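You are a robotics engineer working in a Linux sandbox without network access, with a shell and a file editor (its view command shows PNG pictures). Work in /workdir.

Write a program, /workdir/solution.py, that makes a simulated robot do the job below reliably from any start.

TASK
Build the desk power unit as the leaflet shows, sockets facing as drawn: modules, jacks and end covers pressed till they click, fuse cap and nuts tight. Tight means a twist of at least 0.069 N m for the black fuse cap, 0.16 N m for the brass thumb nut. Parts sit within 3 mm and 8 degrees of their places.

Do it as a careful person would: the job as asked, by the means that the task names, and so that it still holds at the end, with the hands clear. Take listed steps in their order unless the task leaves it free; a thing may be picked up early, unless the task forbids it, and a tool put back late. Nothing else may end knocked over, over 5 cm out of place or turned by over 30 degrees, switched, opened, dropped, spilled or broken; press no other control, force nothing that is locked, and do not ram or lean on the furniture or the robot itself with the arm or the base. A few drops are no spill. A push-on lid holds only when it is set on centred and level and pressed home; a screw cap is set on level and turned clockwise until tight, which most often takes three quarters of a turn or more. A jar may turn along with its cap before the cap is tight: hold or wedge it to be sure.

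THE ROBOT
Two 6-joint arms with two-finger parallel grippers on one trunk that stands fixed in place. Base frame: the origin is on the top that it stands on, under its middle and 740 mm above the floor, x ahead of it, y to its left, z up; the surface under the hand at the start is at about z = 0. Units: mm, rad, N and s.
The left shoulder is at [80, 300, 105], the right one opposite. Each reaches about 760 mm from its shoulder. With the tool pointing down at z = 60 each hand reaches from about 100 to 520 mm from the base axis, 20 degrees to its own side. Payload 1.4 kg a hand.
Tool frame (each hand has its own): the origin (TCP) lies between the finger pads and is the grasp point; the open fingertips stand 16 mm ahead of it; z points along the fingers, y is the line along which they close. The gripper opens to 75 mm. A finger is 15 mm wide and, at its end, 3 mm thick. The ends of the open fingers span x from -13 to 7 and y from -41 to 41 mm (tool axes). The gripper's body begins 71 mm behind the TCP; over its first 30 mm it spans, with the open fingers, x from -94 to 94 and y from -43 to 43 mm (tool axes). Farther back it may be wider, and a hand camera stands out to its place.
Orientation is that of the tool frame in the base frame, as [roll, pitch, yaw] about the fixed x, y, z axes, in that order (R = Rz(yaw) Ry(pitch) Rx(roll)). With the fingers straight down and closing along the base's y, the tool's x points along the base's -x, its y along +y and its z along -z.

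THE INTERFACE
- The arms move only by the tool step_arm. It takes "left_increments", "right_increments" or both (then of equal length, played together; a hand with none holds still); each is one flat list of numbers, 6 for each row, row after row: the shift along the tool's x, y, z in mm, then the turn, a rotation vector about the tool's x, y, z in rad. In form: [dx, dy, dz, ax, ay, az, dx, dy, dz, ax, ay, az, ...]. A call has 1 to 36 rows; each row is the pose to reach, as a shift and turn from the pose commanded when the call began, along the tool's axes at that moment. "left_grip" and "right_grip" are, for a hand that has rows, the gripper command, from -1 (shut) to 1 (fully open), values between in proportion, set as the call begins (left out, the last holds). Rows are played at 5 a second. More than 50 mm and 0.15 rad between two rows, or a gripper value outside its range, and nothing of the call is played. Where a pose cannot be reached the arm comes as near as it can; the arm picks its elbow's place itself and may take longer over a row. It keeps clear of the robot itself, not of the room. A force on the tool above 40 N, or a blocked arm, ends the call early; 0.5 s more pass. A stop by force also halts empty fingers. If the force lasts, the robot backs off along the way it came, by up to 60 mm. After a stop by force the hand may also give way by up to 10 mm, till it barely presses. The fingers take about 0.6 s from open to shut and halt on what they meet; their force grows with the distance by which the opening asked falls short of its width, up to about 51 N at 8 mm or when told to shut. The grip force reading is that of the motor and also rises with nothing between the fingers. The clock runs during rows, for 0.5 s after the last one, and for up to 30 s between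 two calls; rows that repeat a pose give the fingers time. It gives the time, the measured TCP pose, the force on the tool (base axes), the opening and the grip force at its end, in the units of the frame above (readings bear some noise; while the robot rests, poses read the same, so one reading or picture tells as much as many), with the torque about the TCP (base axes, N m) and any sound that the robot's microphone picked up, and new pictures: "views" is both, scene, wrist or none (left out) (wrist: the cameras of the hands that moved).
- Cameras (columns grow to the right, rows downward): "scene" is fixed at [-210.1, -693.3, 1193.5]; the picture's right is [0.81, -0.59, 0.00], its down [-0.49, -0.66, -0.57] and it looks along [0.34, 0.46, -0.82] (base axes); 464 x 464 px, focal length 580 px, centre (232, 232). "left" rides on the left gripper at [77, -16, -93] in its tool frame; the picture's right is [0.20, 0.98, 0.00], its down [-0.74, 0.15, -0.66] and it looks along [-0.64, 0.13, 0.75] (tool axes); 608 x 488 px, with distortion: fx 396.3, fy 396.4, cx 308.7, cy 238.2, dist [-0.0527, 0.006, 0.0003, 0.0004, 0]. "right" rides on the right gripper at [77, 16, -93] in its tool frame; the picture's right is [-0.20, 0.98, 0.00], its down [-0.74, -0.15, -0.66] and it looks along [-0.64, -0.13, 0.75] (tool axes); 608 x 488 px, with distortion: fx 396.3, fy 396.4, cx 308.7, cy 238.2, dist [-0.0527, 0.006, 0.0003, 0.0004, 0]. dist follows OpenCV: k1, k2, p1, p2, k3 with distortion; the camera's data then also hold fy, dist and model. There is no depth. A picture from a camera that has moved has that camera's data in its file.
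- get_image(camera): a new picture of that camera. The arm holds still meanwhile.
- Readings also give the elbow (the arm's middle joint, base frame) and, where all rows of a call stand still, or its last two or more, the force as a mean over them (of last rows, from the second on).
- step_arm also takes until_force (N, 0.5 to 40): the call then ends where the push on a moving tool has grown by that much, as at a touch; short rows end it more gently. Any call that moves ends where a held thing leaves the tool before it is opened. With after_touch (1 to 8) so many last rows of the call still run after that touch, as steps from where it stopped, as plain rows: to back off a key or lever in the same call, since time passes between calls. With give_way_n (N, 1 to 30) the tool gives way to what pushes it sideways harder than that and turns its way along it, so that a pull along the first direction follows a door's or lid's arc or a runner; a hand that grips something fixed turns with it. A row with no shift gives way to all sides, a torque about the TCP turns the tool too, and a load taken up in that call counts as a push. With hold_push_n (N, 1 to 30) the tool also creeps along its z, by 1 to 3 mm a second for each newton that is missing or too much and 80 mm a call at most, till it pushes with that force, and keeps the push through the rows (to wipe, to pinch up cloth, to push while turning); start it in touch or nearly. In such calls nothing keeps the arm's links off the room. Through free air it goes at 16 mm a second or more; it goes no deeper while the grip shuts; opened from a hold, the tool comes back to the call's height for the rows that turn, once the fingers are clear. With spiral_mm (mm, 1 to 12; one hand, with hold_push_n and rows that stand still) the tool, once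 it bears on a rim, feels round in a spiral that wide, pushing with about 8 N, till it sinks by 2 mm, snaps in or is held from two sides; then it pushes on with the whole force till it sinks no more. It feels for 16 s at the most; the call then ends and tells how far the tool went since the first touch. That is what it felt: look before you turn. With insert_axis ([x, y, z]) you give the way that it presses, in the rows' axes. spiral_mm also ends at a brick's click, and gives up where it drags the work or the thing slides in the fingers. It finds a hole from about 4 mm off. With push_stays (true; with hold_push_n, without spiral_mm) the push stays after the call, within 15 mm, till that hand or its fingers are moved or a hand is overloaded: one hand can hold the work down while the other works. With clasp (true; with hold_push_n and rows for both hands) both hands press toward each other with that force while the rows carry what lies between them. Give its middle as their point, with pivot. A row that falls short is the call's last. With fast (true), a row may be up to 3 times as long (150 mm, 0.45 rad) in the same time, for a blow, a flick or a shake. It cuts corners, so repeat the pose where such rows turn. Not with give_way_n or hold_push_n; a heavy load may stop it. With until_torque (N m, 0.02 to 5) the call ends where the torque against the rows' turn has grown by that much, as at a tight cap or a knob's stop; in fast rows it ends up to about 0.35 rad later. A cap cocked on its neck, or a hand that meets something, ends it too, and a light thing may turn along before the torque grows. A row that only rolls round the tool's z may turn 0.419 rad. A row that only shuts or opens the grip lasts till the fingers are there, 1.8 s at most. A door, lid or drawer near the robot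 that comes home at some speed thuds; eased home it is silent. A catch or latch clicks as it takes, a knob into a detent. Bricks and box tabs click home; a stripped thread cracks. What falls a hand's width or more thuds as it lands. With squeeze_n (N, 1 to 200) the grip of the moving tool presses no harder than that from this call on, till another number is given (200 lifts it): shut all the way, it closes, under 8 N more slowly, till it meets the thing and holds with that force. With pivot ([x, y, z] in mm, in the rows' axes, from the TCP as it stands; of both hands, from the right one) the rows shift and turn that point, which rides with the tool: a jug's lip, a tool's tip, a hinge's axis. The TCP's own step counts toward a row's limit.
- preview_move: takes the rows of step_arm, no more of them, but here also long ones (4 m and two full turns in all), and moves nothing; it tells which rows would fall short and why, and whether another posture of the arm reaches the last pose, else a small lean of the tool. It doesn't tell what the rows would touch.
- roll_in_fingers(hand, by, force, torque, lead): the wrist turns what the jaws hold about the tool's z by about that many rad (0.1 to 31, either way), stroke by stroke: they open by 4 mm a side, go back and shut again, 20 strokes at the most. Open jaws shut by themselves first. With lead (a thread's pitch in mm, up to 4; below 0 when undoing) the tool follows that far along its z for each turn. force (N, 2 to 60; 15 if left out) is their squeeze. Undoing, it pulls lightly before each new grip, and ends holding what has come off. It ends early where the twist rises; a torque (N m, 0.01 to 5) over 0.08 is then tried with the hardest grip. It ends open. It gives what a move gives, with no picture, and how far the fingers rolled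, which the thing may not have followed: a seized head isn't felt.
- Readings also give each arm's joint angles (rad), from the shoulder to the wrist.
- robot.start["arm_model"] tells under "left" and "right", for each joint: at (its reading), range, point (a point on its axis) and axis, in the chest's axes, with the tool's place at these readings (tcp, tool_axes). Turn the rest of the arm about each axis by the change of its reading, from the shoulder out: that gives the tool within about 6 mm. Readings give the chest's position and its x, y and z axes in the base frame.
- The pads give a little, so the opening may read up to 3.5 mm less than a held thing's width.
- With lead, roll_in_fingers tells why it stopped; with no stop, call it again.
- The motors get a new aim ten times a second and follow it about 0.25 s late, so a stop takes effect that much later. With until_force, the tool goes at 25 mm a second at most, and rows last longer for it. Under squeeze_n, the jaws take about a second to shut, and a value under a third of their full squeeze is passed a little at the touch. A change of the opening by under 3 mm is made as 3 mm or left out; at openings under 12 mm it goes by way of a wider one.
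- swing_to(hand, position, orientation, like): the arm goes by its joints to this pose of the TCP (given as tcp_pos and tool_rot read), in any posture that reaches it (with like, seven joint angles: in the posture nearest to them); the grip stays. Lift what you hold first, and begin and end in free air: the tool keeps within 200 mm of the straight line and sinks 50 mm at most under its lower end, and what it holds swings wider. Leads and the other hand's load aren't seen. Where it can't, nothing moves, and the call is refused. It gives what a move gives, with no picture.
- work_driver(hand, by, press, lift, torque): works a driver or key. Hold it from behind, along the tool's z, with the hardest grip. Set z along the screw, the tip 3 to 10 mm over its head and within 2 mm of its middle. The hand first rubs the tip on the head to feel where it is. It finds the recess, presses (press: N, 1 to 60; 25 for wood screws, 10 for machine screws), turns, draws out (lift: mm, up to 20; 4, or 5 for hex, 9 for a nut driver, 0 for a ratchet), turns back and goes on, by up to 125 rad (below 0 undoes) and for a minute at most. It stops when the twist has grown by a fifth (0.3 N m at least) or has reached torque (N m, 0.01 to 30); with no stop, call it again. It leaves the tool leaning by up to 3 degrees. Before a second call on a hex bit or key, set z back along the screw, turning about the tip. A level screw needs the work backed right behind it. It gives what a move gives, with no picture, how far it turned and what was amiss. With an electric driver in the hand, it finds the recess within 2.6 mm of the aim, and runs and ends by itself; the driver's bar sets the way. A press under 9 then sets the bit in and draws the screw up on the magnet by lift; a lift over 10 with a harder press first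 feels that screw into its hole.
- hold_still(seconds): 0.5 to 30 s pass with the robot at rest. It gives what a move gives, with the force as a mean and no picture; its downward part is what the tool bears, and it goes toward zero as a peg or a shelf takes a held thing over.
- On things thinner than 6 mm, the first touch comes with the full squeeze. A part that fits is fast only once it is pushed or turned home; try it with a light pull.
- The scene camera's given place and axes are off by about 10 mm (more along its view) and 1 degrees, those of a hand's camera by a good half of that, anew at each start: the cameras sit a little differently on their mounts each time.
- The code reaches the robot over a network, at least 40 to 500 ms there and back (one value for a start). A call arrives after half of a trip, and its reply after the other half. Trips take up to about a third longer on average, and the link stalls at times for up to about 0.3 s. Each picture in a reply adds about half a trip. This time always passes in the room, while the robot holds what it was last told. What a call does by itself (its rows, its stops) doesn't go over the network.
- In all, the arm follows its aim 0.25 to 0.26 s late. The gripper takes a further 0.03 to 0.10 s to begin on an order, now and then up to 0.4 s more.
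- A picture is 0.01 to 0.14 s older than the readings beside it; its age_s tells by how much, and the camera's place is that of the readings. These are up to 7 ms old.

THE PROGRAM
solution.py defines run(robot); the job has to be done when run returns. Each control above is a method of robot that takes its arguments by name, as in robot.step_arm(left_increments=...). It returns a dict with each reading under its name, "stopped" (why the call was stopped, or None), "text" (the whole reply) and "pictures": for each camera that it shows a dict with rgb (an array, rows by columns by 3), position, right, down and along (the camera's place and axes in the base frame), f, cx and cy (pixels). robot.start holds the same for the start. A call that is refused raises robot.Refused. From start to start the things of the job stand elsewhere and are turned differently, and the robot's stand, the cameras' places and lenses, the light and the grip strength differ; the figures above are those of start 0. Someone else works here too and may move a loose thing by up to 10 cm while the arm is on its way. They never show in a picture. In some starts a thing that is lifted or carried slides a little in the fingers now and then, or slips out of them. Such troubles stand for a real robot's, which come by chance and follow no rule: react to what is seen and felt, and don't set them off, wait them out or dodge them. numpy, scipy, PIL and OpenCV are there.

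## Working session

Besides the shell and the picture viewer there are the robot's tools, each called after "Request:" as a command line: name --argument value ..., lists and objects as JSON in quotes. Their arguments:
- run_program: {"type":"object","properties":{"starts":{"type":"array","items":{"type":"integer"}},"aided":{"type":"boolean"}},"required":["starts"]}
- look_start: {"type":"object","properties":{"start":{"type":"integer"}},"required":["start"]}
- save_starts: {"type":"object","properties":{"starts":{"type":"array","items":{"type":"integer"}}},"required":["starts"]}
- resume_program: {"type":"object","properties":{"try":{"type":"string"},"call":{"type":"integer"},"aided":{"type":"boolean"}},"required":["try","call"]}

Start 0 reads:
time_s: 0.0
left_tcp_pos: [397.4, 297.9, 131.5]
left_tool_rot: [-3.14, -0.002, -3.14]
left_wrist_force: [-0.2, 1.1, -0.5]
left_moment: [-0.02, 0.0, 0.01]
left_finger_gap: 74.9
left_gripper_force: 0.2
left_joint angles: [0.003, 0.435, 0.0, 1.269, 1.44, 1.569, 0.007]
left_elbow: [191.0, 299.1, 345.0]
right_tcp_pos: [398.8, -298.1, 130.9]
right_tool_rot: [3.14, 0.004, 3.14]
right_wrist_force: [-0.4, -0.5, 0.6]
right_moment: [0.0, 0.0, -0.01]
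right_finger_gap: 74.9
right_gripper_force: 0.0
right_joint angles: [0.003, 0.435, 0.0, 1.269, 1.435, 1.569, 0.007]
right_elbow: [190.9, -298.9, 344.1]
chest position: [0.1, 0.1, 105.1]
chest axes: [[1.0, 0.0, 0.0], [0.0, 1.0, 0.0], [0.0, 0.0, 1.0]]
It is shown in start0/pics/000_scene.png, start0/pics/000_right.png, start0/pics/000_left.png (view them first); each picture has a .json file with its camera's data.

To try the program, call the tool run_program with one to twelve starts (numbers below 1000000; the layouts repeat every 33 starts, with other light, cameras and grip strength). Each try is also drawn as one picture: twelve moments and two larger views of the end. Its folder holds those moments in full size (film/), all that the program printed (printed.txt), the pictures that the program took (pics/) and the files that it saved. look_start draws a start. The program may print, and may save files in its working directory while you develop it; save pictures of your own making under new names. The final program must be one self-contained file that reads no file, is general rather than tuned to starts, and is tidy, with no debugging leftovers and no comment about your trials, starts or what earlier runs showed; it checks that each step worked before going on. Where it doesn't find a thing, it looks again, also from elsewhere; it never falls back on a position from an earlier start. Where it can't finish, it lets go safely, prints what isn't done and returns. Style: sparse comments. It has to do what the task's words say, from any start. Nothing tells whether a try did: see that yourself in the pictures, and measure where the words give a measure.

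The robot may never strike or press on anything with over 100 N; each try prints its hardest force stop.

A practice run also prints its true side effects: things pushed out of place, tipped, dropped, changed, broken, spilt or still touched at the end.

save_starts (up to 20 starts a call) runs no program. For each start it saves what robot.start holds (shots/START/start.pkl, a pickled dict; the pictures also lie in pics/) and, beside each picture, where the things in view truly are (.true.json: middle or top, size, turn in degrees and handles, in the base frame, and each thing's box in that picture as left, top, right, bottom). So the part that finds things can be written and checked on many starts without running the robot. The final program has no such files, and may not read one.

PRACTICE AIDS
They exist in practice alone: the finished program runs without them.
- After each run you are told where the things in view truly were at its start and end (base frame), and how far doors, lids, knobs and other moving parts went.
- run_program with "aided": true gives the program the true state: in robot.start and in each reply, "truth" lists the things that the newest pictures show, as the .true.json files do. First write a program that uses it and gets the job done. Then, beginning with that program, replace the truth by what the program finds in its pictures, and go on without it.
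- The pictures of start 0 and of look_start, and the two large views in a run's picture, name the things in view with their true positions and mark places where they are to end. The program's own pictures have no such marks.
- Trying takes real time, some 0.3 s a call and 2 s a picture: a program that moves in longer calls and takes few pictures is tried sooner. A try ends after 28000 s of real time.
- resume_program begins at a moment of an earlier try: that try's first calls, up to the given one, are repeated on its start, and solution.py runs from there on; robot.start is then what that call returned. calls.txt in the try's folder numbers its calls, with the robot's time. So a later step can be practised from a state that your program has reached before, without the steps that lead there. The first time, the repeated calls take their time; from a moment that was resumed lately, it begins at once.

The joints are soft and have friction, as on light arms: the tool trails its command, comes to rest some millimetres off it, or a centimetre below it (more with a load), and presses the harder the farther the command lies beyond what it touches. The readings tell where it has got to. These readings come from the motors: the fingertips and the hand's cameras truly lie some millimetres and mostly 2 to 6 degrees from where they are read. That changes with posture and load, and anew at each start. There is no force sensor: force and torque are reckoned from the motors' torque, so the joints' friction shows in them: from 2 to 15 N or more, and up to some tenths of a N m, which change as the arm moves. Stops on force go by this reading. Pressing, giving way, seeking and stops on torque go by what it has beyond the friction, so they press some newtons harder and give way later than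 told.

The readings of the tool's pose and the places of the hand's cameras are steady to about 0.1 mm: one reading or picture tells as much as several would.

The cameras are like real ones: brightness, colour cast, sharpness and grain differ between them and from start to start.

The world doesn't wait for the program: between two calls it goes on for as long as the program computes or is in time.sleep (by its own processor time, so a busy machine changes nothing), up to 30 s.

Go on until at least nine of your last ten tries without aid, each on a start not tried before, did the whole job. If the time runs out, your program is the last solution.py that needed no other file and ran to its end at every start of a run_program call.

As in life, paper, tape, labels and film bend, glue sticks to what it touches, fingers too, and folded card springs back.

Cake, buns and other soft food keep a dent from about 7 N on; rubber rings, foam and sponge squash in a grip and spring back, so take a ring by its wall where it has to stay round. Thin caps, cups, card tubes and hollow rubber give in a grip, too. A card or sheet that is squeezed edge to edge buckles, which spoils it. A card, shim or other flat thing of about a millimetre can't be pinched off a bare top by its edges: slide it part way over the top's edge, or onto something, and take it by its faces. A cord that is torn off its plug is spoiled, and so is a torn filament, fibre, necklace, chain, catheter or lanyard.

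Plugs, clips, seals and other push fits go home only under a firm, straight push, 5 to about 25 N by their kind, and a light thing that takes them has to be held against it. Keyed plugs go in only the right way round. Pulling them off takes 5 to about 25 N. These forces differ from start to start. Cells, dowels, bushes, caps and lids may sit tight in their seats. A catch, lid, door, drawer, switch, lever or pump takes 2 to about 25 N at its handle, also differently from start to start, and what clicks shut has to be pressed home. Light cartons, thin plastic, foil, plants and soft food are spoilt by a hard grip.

```bash
cd /workdir && ls -laR . | head -50 && for f in start0/pics/*.json; do echo $f; cat $f; echo; done; nproc; free -g; python3 -V; pip list 2>/dev/null
```

```text
.:
total 16
drwxr-xr-x  4 agent agent 4096 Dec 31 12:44 .
drwxr-xr-x 22 root  root  4096 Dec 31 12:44 ..
drwxr-xr-x  2 agent agent 4096 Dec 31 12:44 pics
drwxr-xr-x  3 agent agent 4096 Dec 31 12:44 start0

./pics:
total 8
drwxr-xr-x 2 agent agent 4096 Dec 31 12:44 .
drwxr-xr-x 4 agent agent 4096 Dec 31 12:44 ..

./start0:
total 12
drwxr-xr-x 3 agent agent 4096 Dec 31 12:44 .
drwxr-xr-x 4 agent agent 4096 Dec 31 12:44 ..
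drwxr-xr-x 2 agent agent 4096 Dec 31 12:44 pics

./start0/pics:
total 1172
drwxr-xr-x 2 agent agent   4096 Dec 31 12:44 .
drwxr-xr-x 3 agent agent   4096 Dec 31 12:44 ..
-rw-r--r-- 1 agent agent    272 Jan  1  1970 000_left.json
-rw-r--r-- 1 agent agent 425294 Jan  1  1970 000_left.png
-rw-r--r-- 1 agent agent    273 Jan  1  1970 000_right.json
-rw-r--r-- 1 agent agent 408375 Jan  1  1970 000_right.png
-rw-r--r-- 1 agent agent    197 Jan  1  1970 000_scene.json
-rw-r--r-- 1 agent agent 340975 Jan  1  1970 000_scene.png
start0/pics/000_left.json
{"position": [319.3, 281.8, 225.5], "right": [-0.2043, 0.9789, -0.0025], "down": [0.7395, 0.156, 0.6548], "along": [0.6415, 0.1319, -0.7558], "f": 396.3, "cx": 308.7, "cy": 238.2, "fy": 396.4, "dist": [-0.0527, 0.006, 0.0003, 0.0004, 0], "model": "radial", "age_s": 0.033}
start0/pics/000_right.json
{"position": [321.6, -282.3, 223.7], "right": [0.2063, 0.9785, 0.0025], "down": [0.7362, -0.1568, 0.6583], "along": [0.6446, -0.134, -0.7527], "f": 396.3, "cx": 308.7, "cy": 238.2, "fy": 396.4, "dist": [-0.0527, 0.006, 0.0003, 0.0004, 0], "model": "radial", "age_s": 0.033}
start0/pics/000_scene.json
{"position": [-210.1, -693.3, 1193.5], "right": [0.8054, -0.5927, 0.0], "down": [-0.4886, -0.664, -0.5661], "along": [0.3355, 0.4559, -0.8244], "f": 580.5, "cx": 232.0, "cy": 232.0, "age_s": 0.047}
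2
               total        used        free      shared  buff/cache   available
Mem:               3           0           3           0           0           3
Swap:              0           0           0
Python 3.13.15
```

View /workdir/start0/pics/000_scene.png

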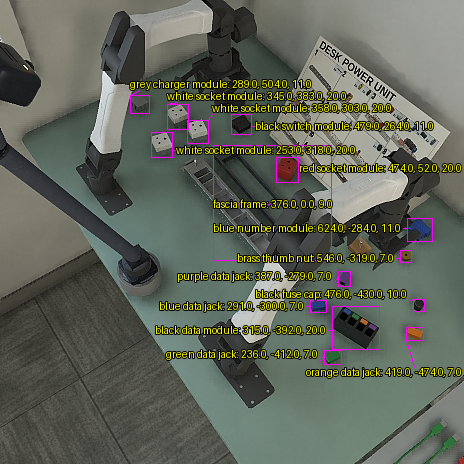

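View /workdir/start0/pics/000_right.png

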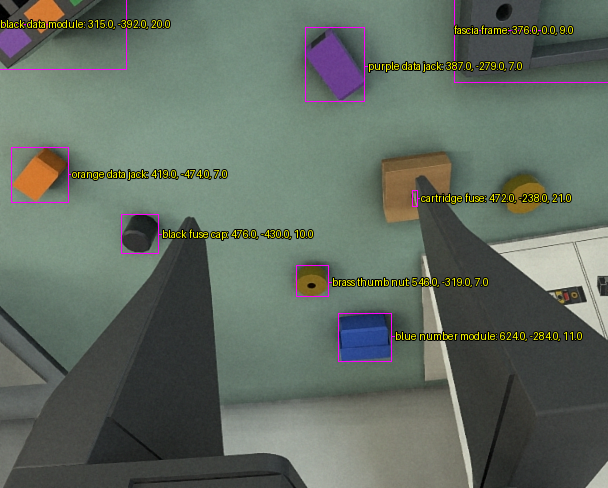

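View /workdir/start0/pics/000_left.png

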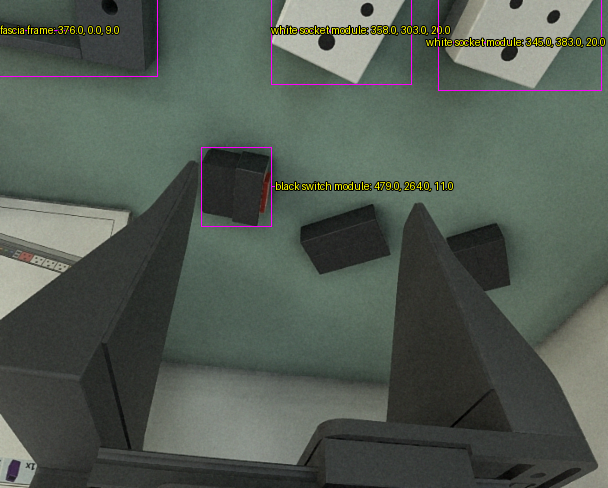

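Request:
save_starts --starts '[0,1,2,3,4,5,6,7,8,9,10,11,12,13,14,15,16]'

```text
shots/0: start.pkl, pics/000_scene.true.json, pics/000_right.true.json, pics/000_left.true.json
shots/1: start.pkl, pics/000_scene.true.json, pics/000_right.true.json, pics/000_left.true.json
shots/2: start.pkl, pics/000_scene.true.json, pics/000_right.true.json, pics/000_left.true.json
shots/3: start.pkl, pics/000_scene.true.json, pics/000_right.true.json, pics/000_left.true.json
shots/4: start.pkl, pics/000_scene.true.json, pics/000_right.true.json, pics/000_left.true.json
shots/5: start.pkl, pics/000_scene.true.json, pics/000_right.true.json, pics/000_left.true.json
shots/6: start.pkl, pics/000_scene.true.json, pics/000_right.true.json, pics/000_left.true.json
shots/7: start.pkl, pics/000_scene.true.json, pics/000_right.true.json, pics/000_left.true.json
shots/8: start.pkl, pics/000_scene.true.json, pics/000_right.true.json, pics/000_left.true.json
shots/9: start.pkl, pics/000_scene.true.json, pics/000_right.true.json, pics/000_left.true.json
shots/10: start.pkl, pics/000_scene.true.json, pics/000_right.true.json, pics/000_left.true.json
shots/11: start.pkl, pics/000_scene.true.json, pics/000_right.true.json, pics/000_left.true.json
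shots/12: start.pkl, pics/000_scene.true.json, pics/000_right.true.json, pics/000_left.true.json
shots/13: start.pkl, pics/000_scene.true.json, pics/000_right.true.json, pics/000_left.true.json
shots/14: start.pkl, pics/000_scene.true.json, pics/000_right.true.json, pics/000_left.true.json
shots/15: start.pkl, pics/000_scene.true.json, pics/000_right.true.json, pics/000_left.true.json
shots/16: start.pkl, pics/000_scene.true.json, pics/000_right.true.json, pics/000_left.true.json
```

Request:
look_start --start 1

```text
time_s: 0.0
left_tcp_pos: [398.7, 297.5, 132.4]
left_tool_rot: [-3.136, 0.004, -3.14]
left_wrist_force: [-1.0, 0.0, 1.3]
left_moment: [0.01, -0.01, -0.01]
left_finger_gap: 74.9
left_gripper_force: 0.1
left_joint angles: [0.003, 0.435, 0.0, 1.264, 1.44, 1.566, 0.005]
left_elbow: [191.1, 299.1, 343.8]
right_tcp_pos: [399.4, -298.6, 130.3]
right_tool_rot: [3.14, 0.007, 3.138]
right_wrist_force: [0.7, 0.7, -0.2]
right_moment: [0.02, -0.01, 0.0]
right_finger_gap: 74.9
right_gripper_force: 0.1
right_joint angles: [0.003, 0.435, 0.0, 1.272, 1.428, 1.569, 0.007]
right_elbow: [190.9, -300.1, 345.0]
chest position: [-0.1, 0.1, 105.0]
chest axes: [[1.0, 0.0, 0.0], [0.0, 1.0, 0.0], [0.0, 0.0, 1.0]]
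pictures: runs/002_start1/pics/000_scene.png, runs/002_start1/pics/000_right.png, runs/002_start1/pics/000_left.png
```

```bash
cd /workdir && ls shots/0 shots/0/pics; for f in shots/0/pics/*.true.json; do echo $f; python3 -c "
import json,sys
d=json.load(open('$f'))
print(type(d))
for t in (d if isinstance(d,list) else d.items()): print(t)
"; done; python3 -c "
import pickle
d=pickle.load(open('shots/0/start.pkl','rb'))
for k,v in d.items():
    if k!='pictures': print(k,v)
for k,v in d['pictures'].items(): print(k,{a:(b if a!='rgb' else b.shape) for a,b in v.items()})
import cv2, scipy, numpy
print(cv2.__version__, scipy.__version__, numpy.__version__)
"; python3 -c "help('modules')" 2>/dev/null | head -80; which gcc g++ cc clang
```

```text
shots/0:
pics
start.pkl

shots/0/pics:
000_left.json
000_left.png
000_left.true.json
000_right.json
000_right.png
000_right.true.json
000_scene.json
000_scene.png
000_scene.true.json
shots/0/pics/000_left.true.json
<class 'dict'>
('time_s', 0.0)
('things', [{'name': 'cartridge fuse', 'centre': [472.0, -238.0, 21.0], 'size': [6.0, 6.0, 32.0], 'yaw': -91.0, 'tilt': 0, 'foot_top_z': [5.0, 37.0]}, {'name': 'fascia frame', 'centre': [376.0, 0.0, 9.0], 'size': [426.0, 58.0, 17.0], 'yaw': -91.0, 'tilt': 0, 'foot_top_z': [0.0, 17.0], 'box': [-10, -20, 157, 76]}, {'name': 'black switch module', 'centre': [479.0, 264.0, 11.0], 'size': [22.0, 45.0, 43.0], 'yaw': -90.0, 'tilt': 85, 'foot_top_z': [-2.0, 23.0], 'box': [201, 147, 271, 226]}, {'name': 'white socket module', 'centre': [253.0, 318.0, 20.0], 'size': [44.0, 45.0, 40.0], 'yaw': -103.0, 'tilt': 0, 'foot_top_z': [0.0, 40.0]}, {'name': 'white socket module', 'centre': [358.0, 303.0, 20.0], 'size': [44.0, 45.0, 40.0], 'yaw': -104.0, 'tilt': 0, 'foot_top_z': [0.0, 40.0], 'box': [271, -22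, 411, 84]}, {'name': 'white socket module', 'centre': [345.0, 383.0, 20.0], 'size': [44.0, 45.0, 40.0], 'yaw': -95.0, 'tilt': 0, 'foot_top_z': [0.0, 40.0], 'box': [438, -21, 601, 90]}, {'name': 'red socket module', 'centre': [474.0, 52.0, 20.0], 'size': [44.0, 45.0, 40.0], 'yaw': -62.0, 'tilt': 0, 'foot_top_z': [0.0, 40.0]}, {'name': 'grey charger module', 'centre': [289.0, 504.0, 11.0], 'size': [22.0, 45.0, 40.0], 'yaw': 1.0, 'tilt': 85, 'foot_top_z': [-2.0, 23.0]}, {'name': 'black data module', 'centre': [315.0, -392.0, 20.0], 'size': [89.0, 45.0, 40.0], 'yaw': -72.0, 'tilt': 0, 'foot_top_z': [0.0, 40.0]}, {'name': 'blue number module', 'centre': [624.0, -284.0, 11.0], 'size': [22.0, 45.0, 40.0], 'yaw': 178.0, 'tilt': 85, 'foot_top_z': [-2.0, 23.0]}, {'name': 'blue data jack', 'centre': [291.0, -300.0, 7.0], 'size': [15.0, 17.0, 31.0], 'yaw': -26.0, 'tilt': 90, 'foot_top_z': [0.0, 15.0]}, {'name': 'green data jack', 'centre': [236.0, -412.0, 7.0], 'size': [15.0, 17.0, 31.0], 'yaw': 172.0, 'tilt': 90, 'foot_top_z': [0.0, 15.0]}, {'name': 'orange data jack', 'centre': [419.0, -474.0, 7.0], 'size': [15.0, 17.0, 31.0], 'yaw': 120.0, 'tilt': 90, 'foot_top_z': [0.0, 15.0]}, {'name': 'purple data jack', 'centre': [387.0, -279.0, 7.0], 'size': [15.0, 17.0, 31.0], 'yaw': 28.0, 'tilt': 90, 'foot_top_z': [0.0, 15.0]}, {'name': 'black fuse cap', 'centre': [476.0, -430.0, 10.0], 'size': [21.0, 21.0, 20.0], 'yaw': -59.0, 'tilt': 0, 'foot_top_z': [0.0, 20.0]}, {'name': 'brass thumb nut', 'centre': [546.0, -319.0, 7.0], 'size': [25.0, 25.0, 14.0], 'yaw': -98.0, 'tilt': 0, 'foot_top_z': [0.0, 14.0]}])
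shots/0/pics/000_right.true.json
<class 'dict'>
('time_s', 0.0)
('things', [{'name': 'cartridge fuse', 'centre': [472.0, -238.0, 21.0], 'size': [6.0, 6.0, 32.0], 'yaw': -91.0, 'tilt': 0, 'foot_top_z': [5.0, 37.0], 'box': [412, 190, 417, 206]}, {'name': 'fascia frame', 'centre': [376.0, 0.0, 9.0], 'size': [426.0, 58.0, 17.0], 'yaw': -91.0, 'tilt': 0, 'foot_top_z': [0.0, 17.0], 'box': [454, -20, 628, 82]}, {'name': 'black switch module', 'centre': [479.0, 264.0, 11.0], 'size': [22.0, 45.0, 43.0], 'yaw': -90.0, 'tilt': 85, 'foot_top_z': [-2.0, 23.0]}, {'name': 'white socket module', 'centre': [253.0, 318.0, 20.0], 'size': [44.0, 45.0, 40.0], 'yaw': -103.0, 'tilt': 0, 'foot_top_z': [0.0, 40.0]}, {'name': 'white socket module', 'centre': [358.0, 303.0, 20.0], 'size': [44.0, 45.0, 40.0], 'yaw': -104.0, 'tilt': 0, 'foot_top_z': [0.0, 40.0]}, {'name': 'white socket module', 'centre': [345.0, 383.0, 20.0], 'size': [44.0, 45.0, 40.0], 'yaw': -95.0, 'tilt': 0, 'foot_top_z': [0.0, 40.0]}, {'name': 'red socket module', 'centre': [474.0, 52.0, 20.0], 'size': [44.0, 45.0, 40.0], 'yaw': -62.0, 'tilt': 0, 'foot_top_z': [0.0, 40.0]}, {'name': 'grey charger module', 'centre': [289.0, 504.0, 11.0], 'size': [22.0, 45.0, 40.0], 'yaw': 1.0, 'tilt': 85, 'foot_top_z': [-2.0, 23.0]}, {'name': 'black data module', 'centre': [315.0, -392.0, 20.0], 'size': [89.0, 45.0, 40.0], 'yaw': -72.0, 'tilt': 0, 'foot_top_z': [0.0, 40.0], 'box': [-10, -19, 126, 69]}, {'name': 'blue number module', 'centre': [624.0, -284.0, 11.0], 'size': [22.0, 45.0, 40.0], 'yaw': 178.0, 'tilt': 85, 'foot_top_z': [-2.0, 23.0], 'box': [338, 313, 391, 361]}, {'name': 'blue data jack', 'centre': [291.0, -300.0, 7.0], 'size': [15.0, 17.0, 31.0], 'yaw': -26.0, 'tilt': 90, 'foot_top_z': [0.0, 15.0]}, {'name': 'green data jack', 'centre':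 [236.0, -412.0, 7.0], 'size': [15.0, 17.0, 31.0], 'yaw': 172.0, 'tilt': 90, 'foot_top_z': [0.0, 15.0]}, {'name': 'orange data jack', 'centre': [419.0, -474.0, 7.0], 'size': [15.0, 17.0, 31.0], 'yaw': 120.0, 'tilt': 90, 'foot_top_z': [0.0, 15.0], 'box': [11, 147, 68, 202]}, {'name': 'purple data jack', 'centre': [387.0, -279.0, 7.0], 'size': [15.0, 17.0, 31.0], 'yaw': 28.0, 'tilt': 90, 'foot_top_z': [0.0, 15.0], 'box': [305, 27, 364, 101]}, {'name': 'black fuse cap', 'centre': [476.0, -430.0, 10.0], 'size': [21.0, 21.0, 20.0], 'yaw': -59.0, 'tilt': 0, 'foot_top_z': [0.0, 20.0], 'box': [121, 214, 158, 253]}, {'name': 'brass thumb nut', 'centre': [546.0, -319.0, 7.0], 'size': [25.0, 25.0, 14.0], 'yaw': -98.0, 'tilt': 0, 'foot_top_z': [0.0, 14.0], 'box': [296, 265, 328, 296]}])
shots/0/pics/000_scene.true.json
<class 'dict'>
('time_s', 0.0)
('things', [{'name': 'cartridge fuse', 'centre': [472.0, -238.0, 21.0], 'size': [6.0, 6.0, 32.0], 'yaw': -91.0, 'tilt': 0, 'foot_top_z': [5.0, 37.0]}, {'name': 'fascia frame', 'centre': [376.0, 0.0, 9.0], 'size': [426.0, 58.0, 17.0], 'yaw': -91.0, 'tilt': 0, 'foot_top_z': [0.0, 17.0], 'box': [213, 145, 331, 260]}, {'name': 'black switch module', 'centre': [479.0, 264.0, 11.0], 'size': [22.0, 45.0, 43.0], 'yaw': -90.0, 'tilt': 85, 'foot_top_z': [-2.0, 23.0], 'box': [231, 114, 251, 134]}, {'name': 'white socket module', 'centre': [253.0, 318.0, 20.0], 'size': [44.0, 45.0, 40.0], 'yaw': -103.0, 'tilt': 0, 'foot_top_z': [0.0, 40.0], 'box': [151, 132, 172, 157]}, {'name': 'white socket module', 'centre': [358.0, 303.0, 20.0], 'size': [44.0, 45.0, 40.0], 'yaw': -104.0, 'tilt': 0, 'foot_top_z': [0.0, 40.0], 'box': [187, 120, 208, 143]}, {'name': 'white socket module', 'centre': [345.0, 383.0, 20.0], 'size': [44.0, 45.0, 40.0], 'yaw': -95.0, 'tilt':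 0, 'foot_top_z': [0.0, 40.0], 'box': [167, 104, 188, 129]}, {'name': 'red socket module', 'centre': [474.0, 52.0, 20.0], 'size': [44.0, 45.0, 40.0], 'yaw': -62.0, 'tilt': 0, 'foot_top_z': [0.0, 40.0], 'box': [276, 157, 298, 182]}, {'name': 'grey charger module', 'centre': [289.0, 504.0, 11.0], 'size': [22.0, 45.0, 40.0], 'yaw': 1.0, 'tilt': 85, 'foot_top_z': [-2.0, 23.0], 'box': [130, 95, 149, 113]}, {'name': 'black data module', 'centre': [315.0, -392.0, 20.0], 'size': [89.0, 45.0, 40.0], 'yaw': -72.0, 'tilt': 0, 'foot_top_z': [0.0, 40.0], 'box': [332, 306, 379, 349]}, {'name': 'blue number module', 'centre': [624.0, -284.0, 11.0], 'size': [22.0, 45.0, 40.0], 'yaw': 178.0, 'tilt': 85, 'foot_top_z': [-2.0, 23.0], 'box': [407, 218, 432, 241]}, {'name': 'blue data jack', 'centre': [291.0, -300.0, 7.0], 'size': [15.0, 17.0, 31.0], 'yaw': -26.0, 'tilt': 90, 'foot_top_z': [0.0, 15.0], 'box': [310, 300, 326, 312]}, {'name': 'green data jack', 'centre': [236.0, -412.0, 7.0], 'size': [15.0, 17.0, 31.0], 'yaw': 172.0, 'tilt': 90, 'foot_top_z': [0.0, 15.0], 'box': [324, 350, 341, 364]}, {'name': 'orange data jack', 'centre': [419.0, -474.0, 7.0], 'size': [15.0, 17.0, 31.0], 'yaw': 120.0, 'tilt': 90, 'foot_top_z': [0.0, 15.0], 'box': [406, 327, 423, 340]}, {'name': 'purple data jack', 'centre': [387.0, -279.0, 7.0], 'size': [15.0, 17.0, 31.0], 'yaw': 28.0, 'tilt': 90, 'foot_top_z': [0.0, 15.0], 'box': [338, 271, 350, 286]}, {'name': 'black fuse cap', 'centre': [476.0, -430.0, 10.0], 'size': [21.0, 21.0, 20.0], 'yaw': -59.0, 'tilt': 0, 'foot_top_z': [0.0, 20.0], 'box': [413, 299, 424, 311]}, {'name': 'brass thumb nut', 'centre': [546.0, -319.0, 7.0], 'size': [25.0, 25.0, 14.0], 'yaw': -98.0, 'tilt': 0, 'foot_top_z': [0.0, 14.0], 'box': [400, 250, 411, 262]}])
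stopped None
text time_s: 0.0
left_tcp_pos: [397.4, 297.9, 131.5]
left_tool_rot: [-3.14, -0.002, -3.14]
left_wrist_force: [-0.2, 1.1, -0.5]
left_moment: [-0.02, 0.0, 0.01]
left_finger_gap: 74.9
left_gripper_force: 0.2
left_joint angles: [0.003, 0.435, 0.0, 1.269, 1.44, 1.569, 0.007]
left_elbow: [191.0, 299.1, 345.0]
right_tcp_pos: [398.8, -298.1, 130.9]
right_tool_rot: [3.14, 0.004, 3.14]
right_wrist_force: [-0.4, -0.5, 0.6]
right_moment: [0.0, 0.0, -0.01]
right_finger_gap: 74.9
right_gripper_force: 0.0
right_joint angles: [0.003, 0.435, 0.0, 1.269, 1.435, 1.569, 0.007]
right_elbow: [190.9, -298.9, 344.1]
chest position: [0.1, 0.1, 105.1]
chest axes: [[1.0, 0.0, 0.0], [0.0, 1.0, 0.0], [0.0, 0.0, 1.0]]
time_s 0.0
left_tcp_pos [397.4, 297.9, 131.5]
left_tool_rot [-3.14, -0.002, -3.14]
left_wrist_force [-0.2, 1.1, -0.5]
left_moment [-0.02, 0.0, 0.01]
left_finger_gap 74.9
left_gripper_force 0.2
left_joint angles [0.003, 0.435, 0.0, 1.269, 1.44, 1.569, 0.007]
left_elbow [191.0, 299.1, 345.0]
right_tcp_pos [398.8, -298.1, 130.9]
right_tool_rot [3.14, 0.004, 3.14]
right_wrist_force [-0.4, -0.5, 0.6]
right_moment [0.0, 0.0, -0.01]
right_finger_gap 74.9
right_gripper_force 0.0
right_joint angles [0.003, 0.435, 0.0, 1.269, 1.435, 1.569, 0.007]
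right_elbow [190.9, -298.9, 344.1]
chest position [0.1, 0.1, 105.1]
chest axes [[1.0, 0.0, 0.0], [0.0, 1.0, 0.0], [0.0, 0.0, 1.0]]
arm_model {'left': {'at': [0.00419, 0.43424, 0.0, 1.26868, 1.44059, 1.56818, 0.00663], 'range': [[-2.58309, 3.01942], [-1.53589, 2.05949], [0.0, 0.0], [0.03491, 3.05433], [-1.53589, 1.53589], [0.03491, 3.10669], [-2.05949, 2.05949]], 'point': [[60.0, 300.0, -40.9], [80.0, 299.9, 0.0], [80.0, 299.9, 0.0], [191.1, 299.4, 239.5], [441.8, 298.4, 266.7], [481.2, 298.2, 192.7], [441.6, 298.3, 157.4]], 'axis': [[0.0, 0.0, -1.0], [0.0042, 1.0, 0.0], [0.0, 0.0, 0.0], [0.0042, 1.0, 0.0], [0.0042, 1.0, 0.0], [1.0, -0.0042, -0.0019], [0.0019, 0.0026, 1.0]], 'slides': [False, False, False, False, False, False, False], 'tcp': [397.4, 297.9, 26.5], 'tool_axes': [[-1.0, -0.0025, 0.0019], [-0.0025, 1.0, -0.0025], [-0.0019, -0.0026, -1.0]]}, 'right': {'at': [0.00401, 0.43546, 0.0, 1.2692, 1.43431, 1.56853, 0.00646], 'range': [[-2.58309, 3.01942], [-1.53589, 2.05949], [0.0, 0.0], [0.03491, 3.05433], [-1.53589, 1.53589], [0.03491, 3.10669], [-2.05949, 2.05949]], 'point': [[60.0, -300.0, -40.9], [80.0, -299.9, 0.0], [80.0, -299.9, 0.0], [191.3, -299.5, 239.4], [442.2, -298.5, 266.2], [481.9, -298.3, 192.3], [442.5, -298.4, 156.9]], 'axis': [[0.0, 0.0, 1.0], [-0.004, 1.0, 0.0], [0.0, 0.0, 0.0], [-0.004, 1.0, 0.0], [-0.004, 1.0, 0.0], [-1.0, -0.004, -0.0028], [0.0028, 0.0023, -1.0]], 'slides': [False, False, False, False, False, False, False], 'tcp': [398.8, -298.0, 25.8], 'tool_axes': [[-1.0, 0.0025, -0.0028], [0.0025, 1.0, 0.0024], [0.0028, 0.0023, -1.0]]}}
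scene {'position': array([-210.1, -693.3, 1193.5]), 'right': array([ 0.8054, -0.5927,  0.    ]), 'down': array([-0.4886, -0.664 , -0.5661]), 'along': array([ 0.3355,  0.4559, -0.8244]), 'f': 580.5, 'cx': 232.0, 'cy': 232.0, 'age_s': 0.047, 'rgb': (464, 464, 3)}
right {'position': array([ 321.6, -282.3,  223.7]), 'right': array([0.2063, 0.9785, 0.0025]), 'down': array([ 0.7362, -0.1568,  0.6583]), 'along': array([ 0.6446, -0.134 , -0.7527]), 'f': 396.3, 'cx': 308.7, 'cy': 238.2, 'fy': 396.4, 'dist': array([-0.0527,  0.006 ,  0.0003,  0.0004,  0.    ]), 'model': 'radial', 'age_s': 0.033, 'rgb': (488, 608, 3)}
left {'position': array([319.3, 281.8, 225.5]), 'right': array([-0.2043,  0.9789, -0.0025]), 'down': array([0.7395, 0.156 , 0.6548]), 'along': array([ 0.6415,  0.1319, -0.7558]), 'f': 396.3, 'cx': 308.7, 'cy': 238.2, 'fy': 396.4, 'dist': array([-0.0527,  0.006 ,  0.0003,  0.0004,  0.    ]), 'model': 'radial', 'age_s': 0.033, 'rgb': (488, 608, 3)}
4.12.0 1.16.1 2.3.5

Please wait a moment while I gather a list of all available modules...

OpenGL              _stat               fcntl               readline
PIL                 _statistics         filecmp             reprlib
__future__          _string             fileinput           resource
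__hello__           _strptime           fnmatch             rlcompleter
__phello__          _struct             fractions           robot_link
_abc                _suggestions        fsspec              runpy
_aix_support        _symtable           ftplib              sched
_android_support    _sysconfig          functools           scipy
_apple_support      _sysconfigdata__linux_x86_64-linux-gnu gc                  secrets
_ast                _testbuffer         genericpath         select
_asyncio            _testcapi           getopt              selectors
_bisect             _testclinic         getpass             shelve
_blake2             _testclinic_limited gettext             shlex
_bz2                _testexternalinspection glfw                shutil
_codecs             _testimportmultiple glob                signal
_codecs_cn          _testinternalcapi   graphlib            site
_codecs_hk          _testlimitedcapi    grp                 smtplib
_codecs_iso2022     _testmultiphase     gzip                socket
_codecs_jp          _testsinglephase    hashlib             socketserver
_codecs_kr          _thread             heapq               sqlite3
_codecs_tw          _threading_local    hmac                sre_compile
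_collections        _tokenize           html                sre_constants
_collections_abc    _tracemalloc        http                sre_parse
_colorize           _typing             idlelib             ssl
_compat_pickle      _uuid               imaplib             stat
_compression        _warnings           importlib           statistics
_contextvars        _weakref            importlib_resources string
_csv                _weakrefset         inspect             stringprep
_ctypes             _xxtestfuzz         io                  struct
_ctypes_test        _zoneinfo           ipaddress           subprocess
_curses             abc                 itertools           symtable
_curses_panel       absl                json                sys
_datetime           antigravity         keyword             sysconfig
_dbm                argparse            linecache           syslog
_decimal            array               locale              tabnanny
_elementtree        ast                 logging             tarfile
_functools          asyncio             lzma                tempfile
_gdbm               atexit              mailbox             termios
_hashlib            base64              marshal             test
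_heapq              bdb                 math                textwrap
_imp                binascii            mimetypes           this
_interpchannels     bisect              mmap                threading
_interpqueues       builtins            modulefinder        time
_interpreters       bz2                 mujoco              timeit
_io                 cProfile            multiprocessing     tkinter
_ios_support        calendar            netrc               token
_json               cmath               ntpath              tokenize
_locale             cmd                 nturl2path          tomllib
_lsprof             code                numbers             trace
_lzma               codecs              numpy               traceback
_markupbase         codeop              opcode              tracemalloc
_md5                collections         operator            tty
_multibytecodec     colorsys            optparse            turtle
_multiprocessing    compileall          os                  turtledemo
_opcode             concurrent          pathlib             types
_opcode_metadata    configparser        pdb                 typing
_operator           contextlib          pickle              typing_extensions
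_osx_support        contextvars         pickletools         unicodedata
_pickle             copy                pkgutil             unittest
_posixshmem         copyreg             platform            urllib
_posixsubprocess    csv                 plistlib            uuid
_py_abc             ctypes              poplib              venv
_pydatetime         curses              posix               warnings
_pydecimal          cv2                 posixpath           wave
_pyio               dataclasses         pprint              weakref
_pylong             datetime            profile             webbrowser
_pyrepl             dbm                 pstats              wsgiref
_queue              decimal             pty                 xml
_random             difflib             pwd                 xmlrpc
_sha1               dis                 py_compile          xxlimited
_sha2               doctest             pyclbr              xxlimited_35
_sha3               email               pydoc               xxsubtype
_signal             encodings           pydoc_data          zipapp
_sitebuiltins       ensurepip           pyexpat             zipfile
_socket             enum                queue               zipimport
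_sqlite3            errno               quopri              zipp
_sre                etils               random              zlibwhich: no gcc in (/usr/local/sbin:/usr/local/bin:/usr/sbin:/usr/bin:/sbin:/bin)
which: no g++ in (/usr/local/sbin:/usr/local/bin:/usr/sbin:/usr/bin:/sbin:/bin)
which: no cc in (/usr/local/sbin:/usr/local/bin:/usr/sbin:/usr/bin:/sbin:/bin)
which: no clang in (/usr/local/sbin:/usr/local/bin:/usr/sbin:/usr/bin:/sbin:/bin)
```

View /workdir/runs/002_start1/pics/000_scene.png

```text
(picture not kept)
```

```bash
cd /workdir && mkdir -p tmp && cat > tmp/v.py <<'E'
import pickle,sys,cv2,numpy as np
for s in [0,1,2,3]:
    d=pickle.load(open(f'shots/{s}/start.pkl','rb'))
    im=d['pictures']['scene']['rgb']
    cv2.imwrite(f'tmp/scene{s}.png',cv2.resize(im[...,::-1],None,fx=3,fy=3,interpolation=cv2.INTER_CUBIC))
E
python3 tmp/v.py
```

```text
(no output)
```

View /workdir/tmp/scene0.png

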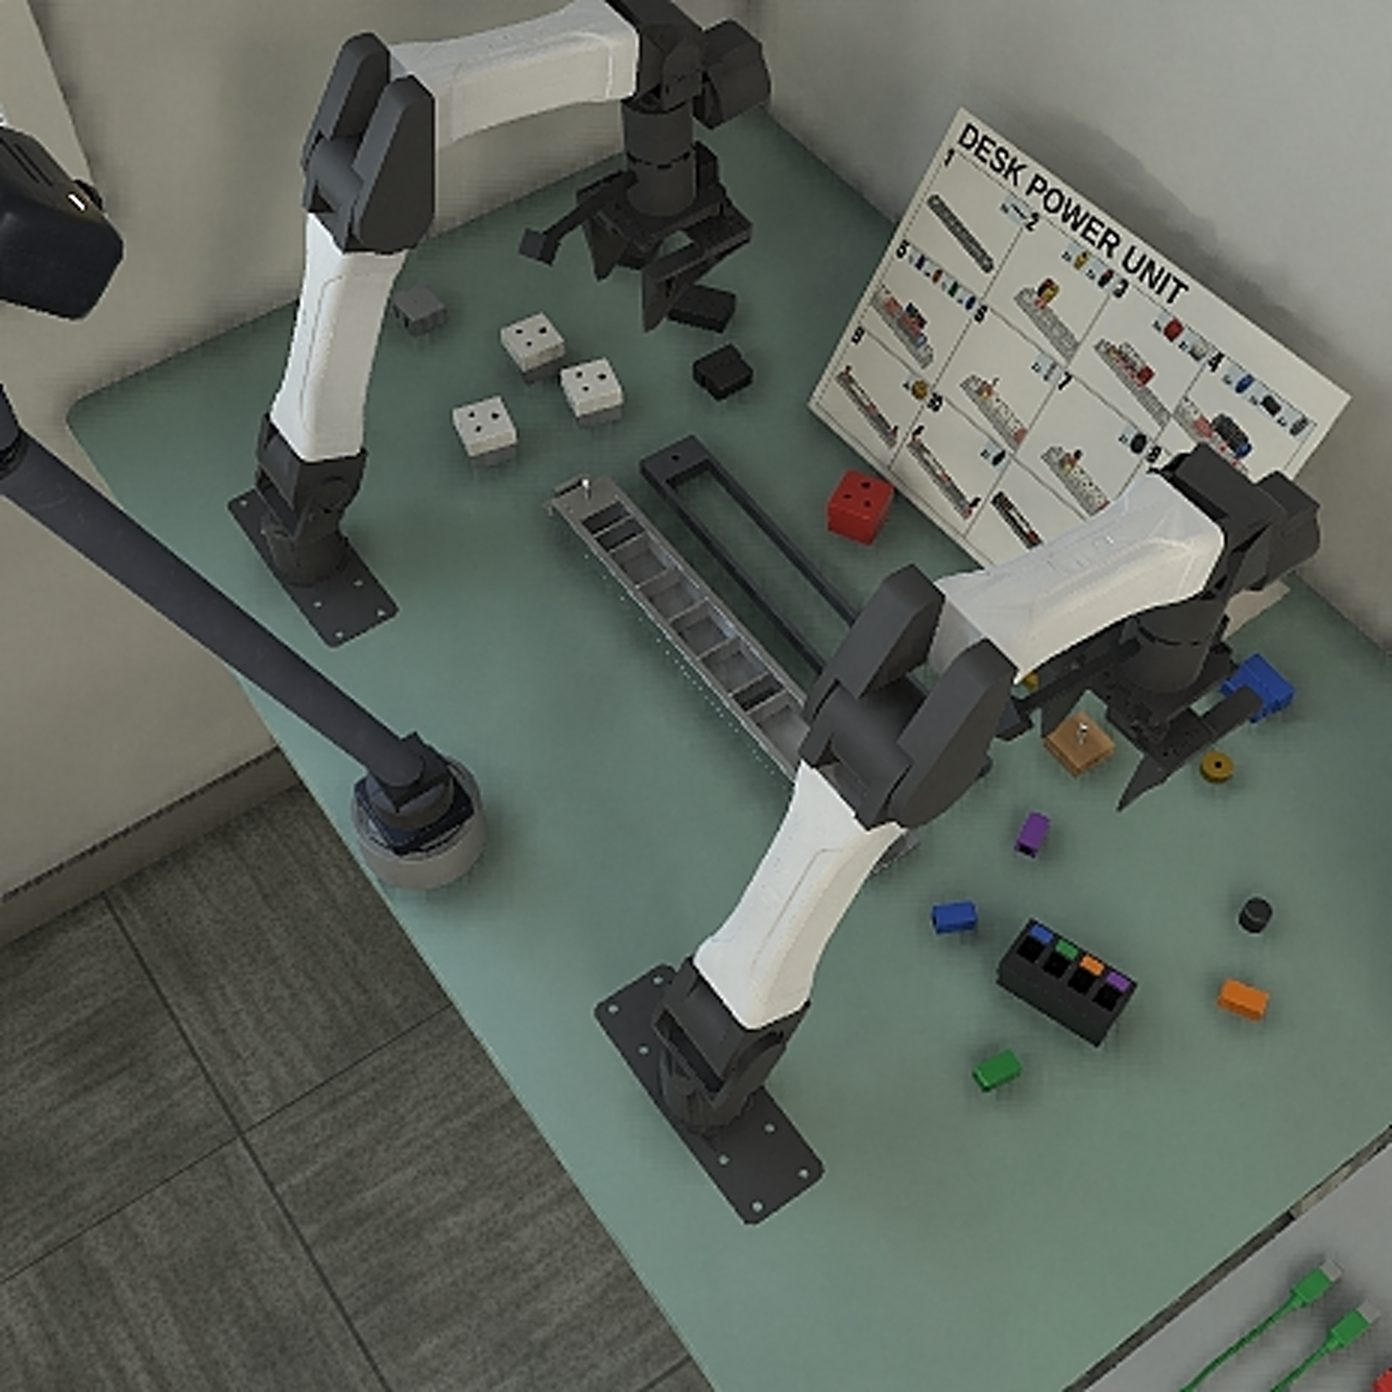

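Request:
save_starts --starts '[17,18,19,20,21,22,23,24,25,26,27,28,29,30,31,32,33,34]'

```text
shots/17: start.pkl, pics/000_scene.true.json, pics/000_right.true.json, pics/000_left.true.json
shots/18: start.pkl, pics/000_scene.true.json, pics/000_right.true.json, pics/000_left.true.json
shots/19: start.pkl, pics/000_scene.true.json, pics/000_right.true.json, pics/000_left.true.json
shots/20: start.pkl, pics/000_scene.true.json, pics/000_right.true.json, pics/000_left.true.json
shots/21: start.pkl, pics/000_scene.true.json, pics/000_right.true.json, pics/000_left.true.json
shots/22: start.pkl, pics/000_scene.true.json, pics/000_right.true.json, pics/000_left.true.json
shots/23: start.pkl, pics/000_scene.true.json, pics/000_right.true.json, pics/000_left.true.json
shots/24: start.pkl, pics/000_scene.true.json, pics/000_right.true.json, pics/000_left.true.json
shots/25: start.pkl, pics/000_scene.true.json, pics/000_right.true.json, pics/000_left.true.json
shots/26: start.pkl, pics/000_scene.true.json, pics/000_right.true.json, pics/000_left.true.json
shots/27: start.pkl, pics/000_scene.true.json, pics/000_right.true.json, pics/000_left.true.json
shots/28: start.pkl, pics/000_scene.true.json, pics/000_right.true.json, pics/000_left.true.json
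shots/29: start.pkl, pics/000_scene.true.json, pics/000_right.true.json, pics/000_left.true.json
shots/30: start.pkl, pics/000_scene.true.json, pics/000_right.true.json, pics/000_left.true.json
shots/31: start.pkl, pics/000_scene.true.json, pics/000_right.true.json, pics/000_left.true.json
shots/32: start.pkl, pics/000_scene.true.json, pics/000_right.true.json, pics/000_left.true.json
shots/33: start.pkl, pics/000_scene.true.json, pics/000_right.true.json, pics/000_left.true.json
shots/34: start.pkl, pics/000_scene.true.json, pics/000_right.true.json, pics/000_left.true.json
```

```bash
cd /workdir && cat > tmp/v.py <<'E'
import pickle,sys,cv2,numpy as np,json
ims=[]
for s in range(0,35):
    d=pickle.load(open(f'shots/{s}/start.pkl','rb'))
    im=d['pictures']['scene']['rgb'][...,::-1].copy()
    cv2.putText(im,str(s),(5,455),0,0.8,(0,255,255),2)
    ims.append(im)
ims.append(ims[0]*0)
for k in range(3):
    g=np.vstack([np.hstack(ims[k*12+r*4:k*12+r*4+4]) for r in range(3)])
    cv2.imwrite(f'tmp/mos{k}.png',g)
from collections import defaultdict
D=defaultdict(list)
for s in range(35):
    t=json.load(open(f'shots/{s}/pics/000_scene.true.json'))['things']
    for o in t: D[o['name']].append((s,o))
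for n,l in D.items():
    c=np.array([o['centre'] for s,o in l])
    print(n,len(l),set(tuple(o['size']) for s,o in l),set(o['tilt'] for s,o in l),c.min(0),c.max(0), set(k for s,o in l for k in o))
for s,o in D['fascia frame']: print(s,o['centre'],o['yaw'])
E
python3 tmp/v.py
```

```text
cartridge fuse 28 {(6.0, 6.0, 32.0)} {0} [ 356. -435.   21.] [537. -31.  21.] {'yaw', 'size', 'centre', 'box', 'tilt', 'foot_top_z', 'name'}
fascia frame 35 {(426.0, 58.0, 17.0)} {0} [ 189. -210.    9.] [454. 162.   9.] {'yaw', 'size', 'centre', 'box', 'tilt', 'foot_top_z', 'name'}
black switch module 35 {(22.0, 45.0, 43.0)} {0, 85} [ 111. -173.   11.] [568. 477.  22.] {'yaw', 'size', 'centre', 'box', 'tilt', 'foot_top_z', 'name'}
white socket module 101 {(44.0, 45.0, 40.0)} {0} [124. 133.  20.] [484. 617.  20.] {'yaw', 'size', 'centre', 'box', 'tilt', 'foot_top_z', 'name'}
red socket module 33 {(44.0, 45.0, 40.0)} {0} [ 133. -188.   20.] [608. 457.  20.] {'yaw', 'size', 'centre', 'box', 'tilt', 'foot_top_z', 'name'}
grey charger module 31 {(22.0, 45.0, 40.0)} {0, 85} [235. 238.  11.] [576. 675.  20.] {'yaw', 'size', 'centre', 'box', 'tilt', 'foot_top_z', 'name'}
black data module 35 {(89.0, 45.0, 40.0)} {0} [  86. -528.   20.] [618.  67.  20.] {'yaw', 'size', 'centre', 'box', 'tilt', 'foot_top_z', 'name'}
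blue number module 33 {(22.0, 45.0, 40.0)} {85} [  71. -622.   11.] [624. -27.  11.] {'yaw', 'size', 'centre', 'box', 'tilt', 'foot_top_z', 'name'}
blue data jack 34 {(15.0, 17.0, 31.0)} {90} [  70. -558.    7.] [650. 119.   7.] {'yaw', 'size', 'centre', 'box', 'tilt', 'foot_top_z', 'name'}
green data jack 35 {(15.0, 17.0, 31.0)} {90} [  70. -602.    7.] [544.  37.   7.] {'yaw', 'size', 'centre', 'box', 'tilt', 'foot_top_z', 'name'}
orange data jack 33 {(15.0, 17.0, 31.0)} {90} [ -31. -644.    7.] [537.  37.   7.] {'yaw', 'size', 'centre', 'box', 'tilt', 'foot_top_z', 'name'}
purple data jack 32 {(15.0, 17.0, 31.0)} {90} [ 107. -540.    7.] [612. 120.   7.] {'yaw', 'size', 'centre', 'box', 'tilt', 'foot_top_z', 'name'}
black fuse cap 33 {(21.0, 21.0, 20.0)} {0} [  57. -591.   10.] [551.  46.  10.] {'yaw', 'size', 'centre', 'box', 'tilt', 'foot_top_z', 'name'}
brass thumb nut 23 {(25.0, 25.0, 14.0)} {0} [ 107. -609.    7.] [590. 194.   7.] {'yaw', 'size', 'centre', 'box', 'tilt', 'foot_top_z', 'name'}
yellow fuse module 31 {(22.0, 45.0, 46.0)} {0, 90} [65. 91. 11.] [431. 555.  23.] {'yaw', 'size', 'centre', 'box', 'tilt', 'foot_top_z', 'name'}
black end cover 8 {(18.0, 58.0, 39.0)} {0, 90} [356. 408.   9.] [515. 507.  20.] {'yaw', 'size', 'centre', 'box', 'tilt', 'foot_top_z', 'name'}
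0 [376.0, 0.0, 9.0] -91.0
1 [401.0, 157.0, 9.0] -94.0
2 [368.0, 42.0, 9.0] -91.0
3 [385.0, 60.0, 9.0] 88.0
4 [381.0, 77.0, 9.0] -86.0
5 [454.0, 1.0, 9.0] 87.0
6 [342.0, 26.0, 9.0] 87.0
7 [372.0, -187.0, 9.0] -92.0
8 [363.0, 134.0, 9.0] -90.0
9 [292.0, 78.0, 9.0] -95.0
10 [382.0, 54.0, 9.0] -89.0
11 [379.0, 162.0, 9.0] -88.0
12 [372.0, -49.0, 9.0] -87.0
13 [189.0, 35.0, 9.0] -92.0
14 [385.0, -210.0, 9.0] -92.0
15 [369.0, 75.0, 9.0] -90.0
16 [394.0, 136.0, 9.0] -89.0
17 [426.0, 57.0, 9.0] -87.0
18 [403.0, -148.0, 9.0] -87.0
19 [368.0, -134.0, 9.0] -90.0
20 [374.0, 104.0, 9.0] -93.0
21 [385.0, -60.0, 9.0] -91.0
22 [389.0, -52.0, 9.0] -90.0
23 [397.0, 35.0, 9.0] 92.0
24 [385.0, 55.0, 9.0] -93.0
25 [400.0, 141.0, 9.0] 88.0
26 [381.0, 115.0, 9.0] -91.0
27 [421.0, 60.0, 9.0] -93.0
28 [453.0, -115.0, 9.0] -83.0
29 [391.0, 67.0, 9.0] -93.0
30 [364.0, 12.0, 9.0] -91.0
31 [372.0, 42.0, 9.0] -92.0
32 [429.0, 90.0, 9.0] 104.0
33 [376.0, 0.0, 9.0] -91.0
34 [401.0, 157.0, 9.0] -94.0
```

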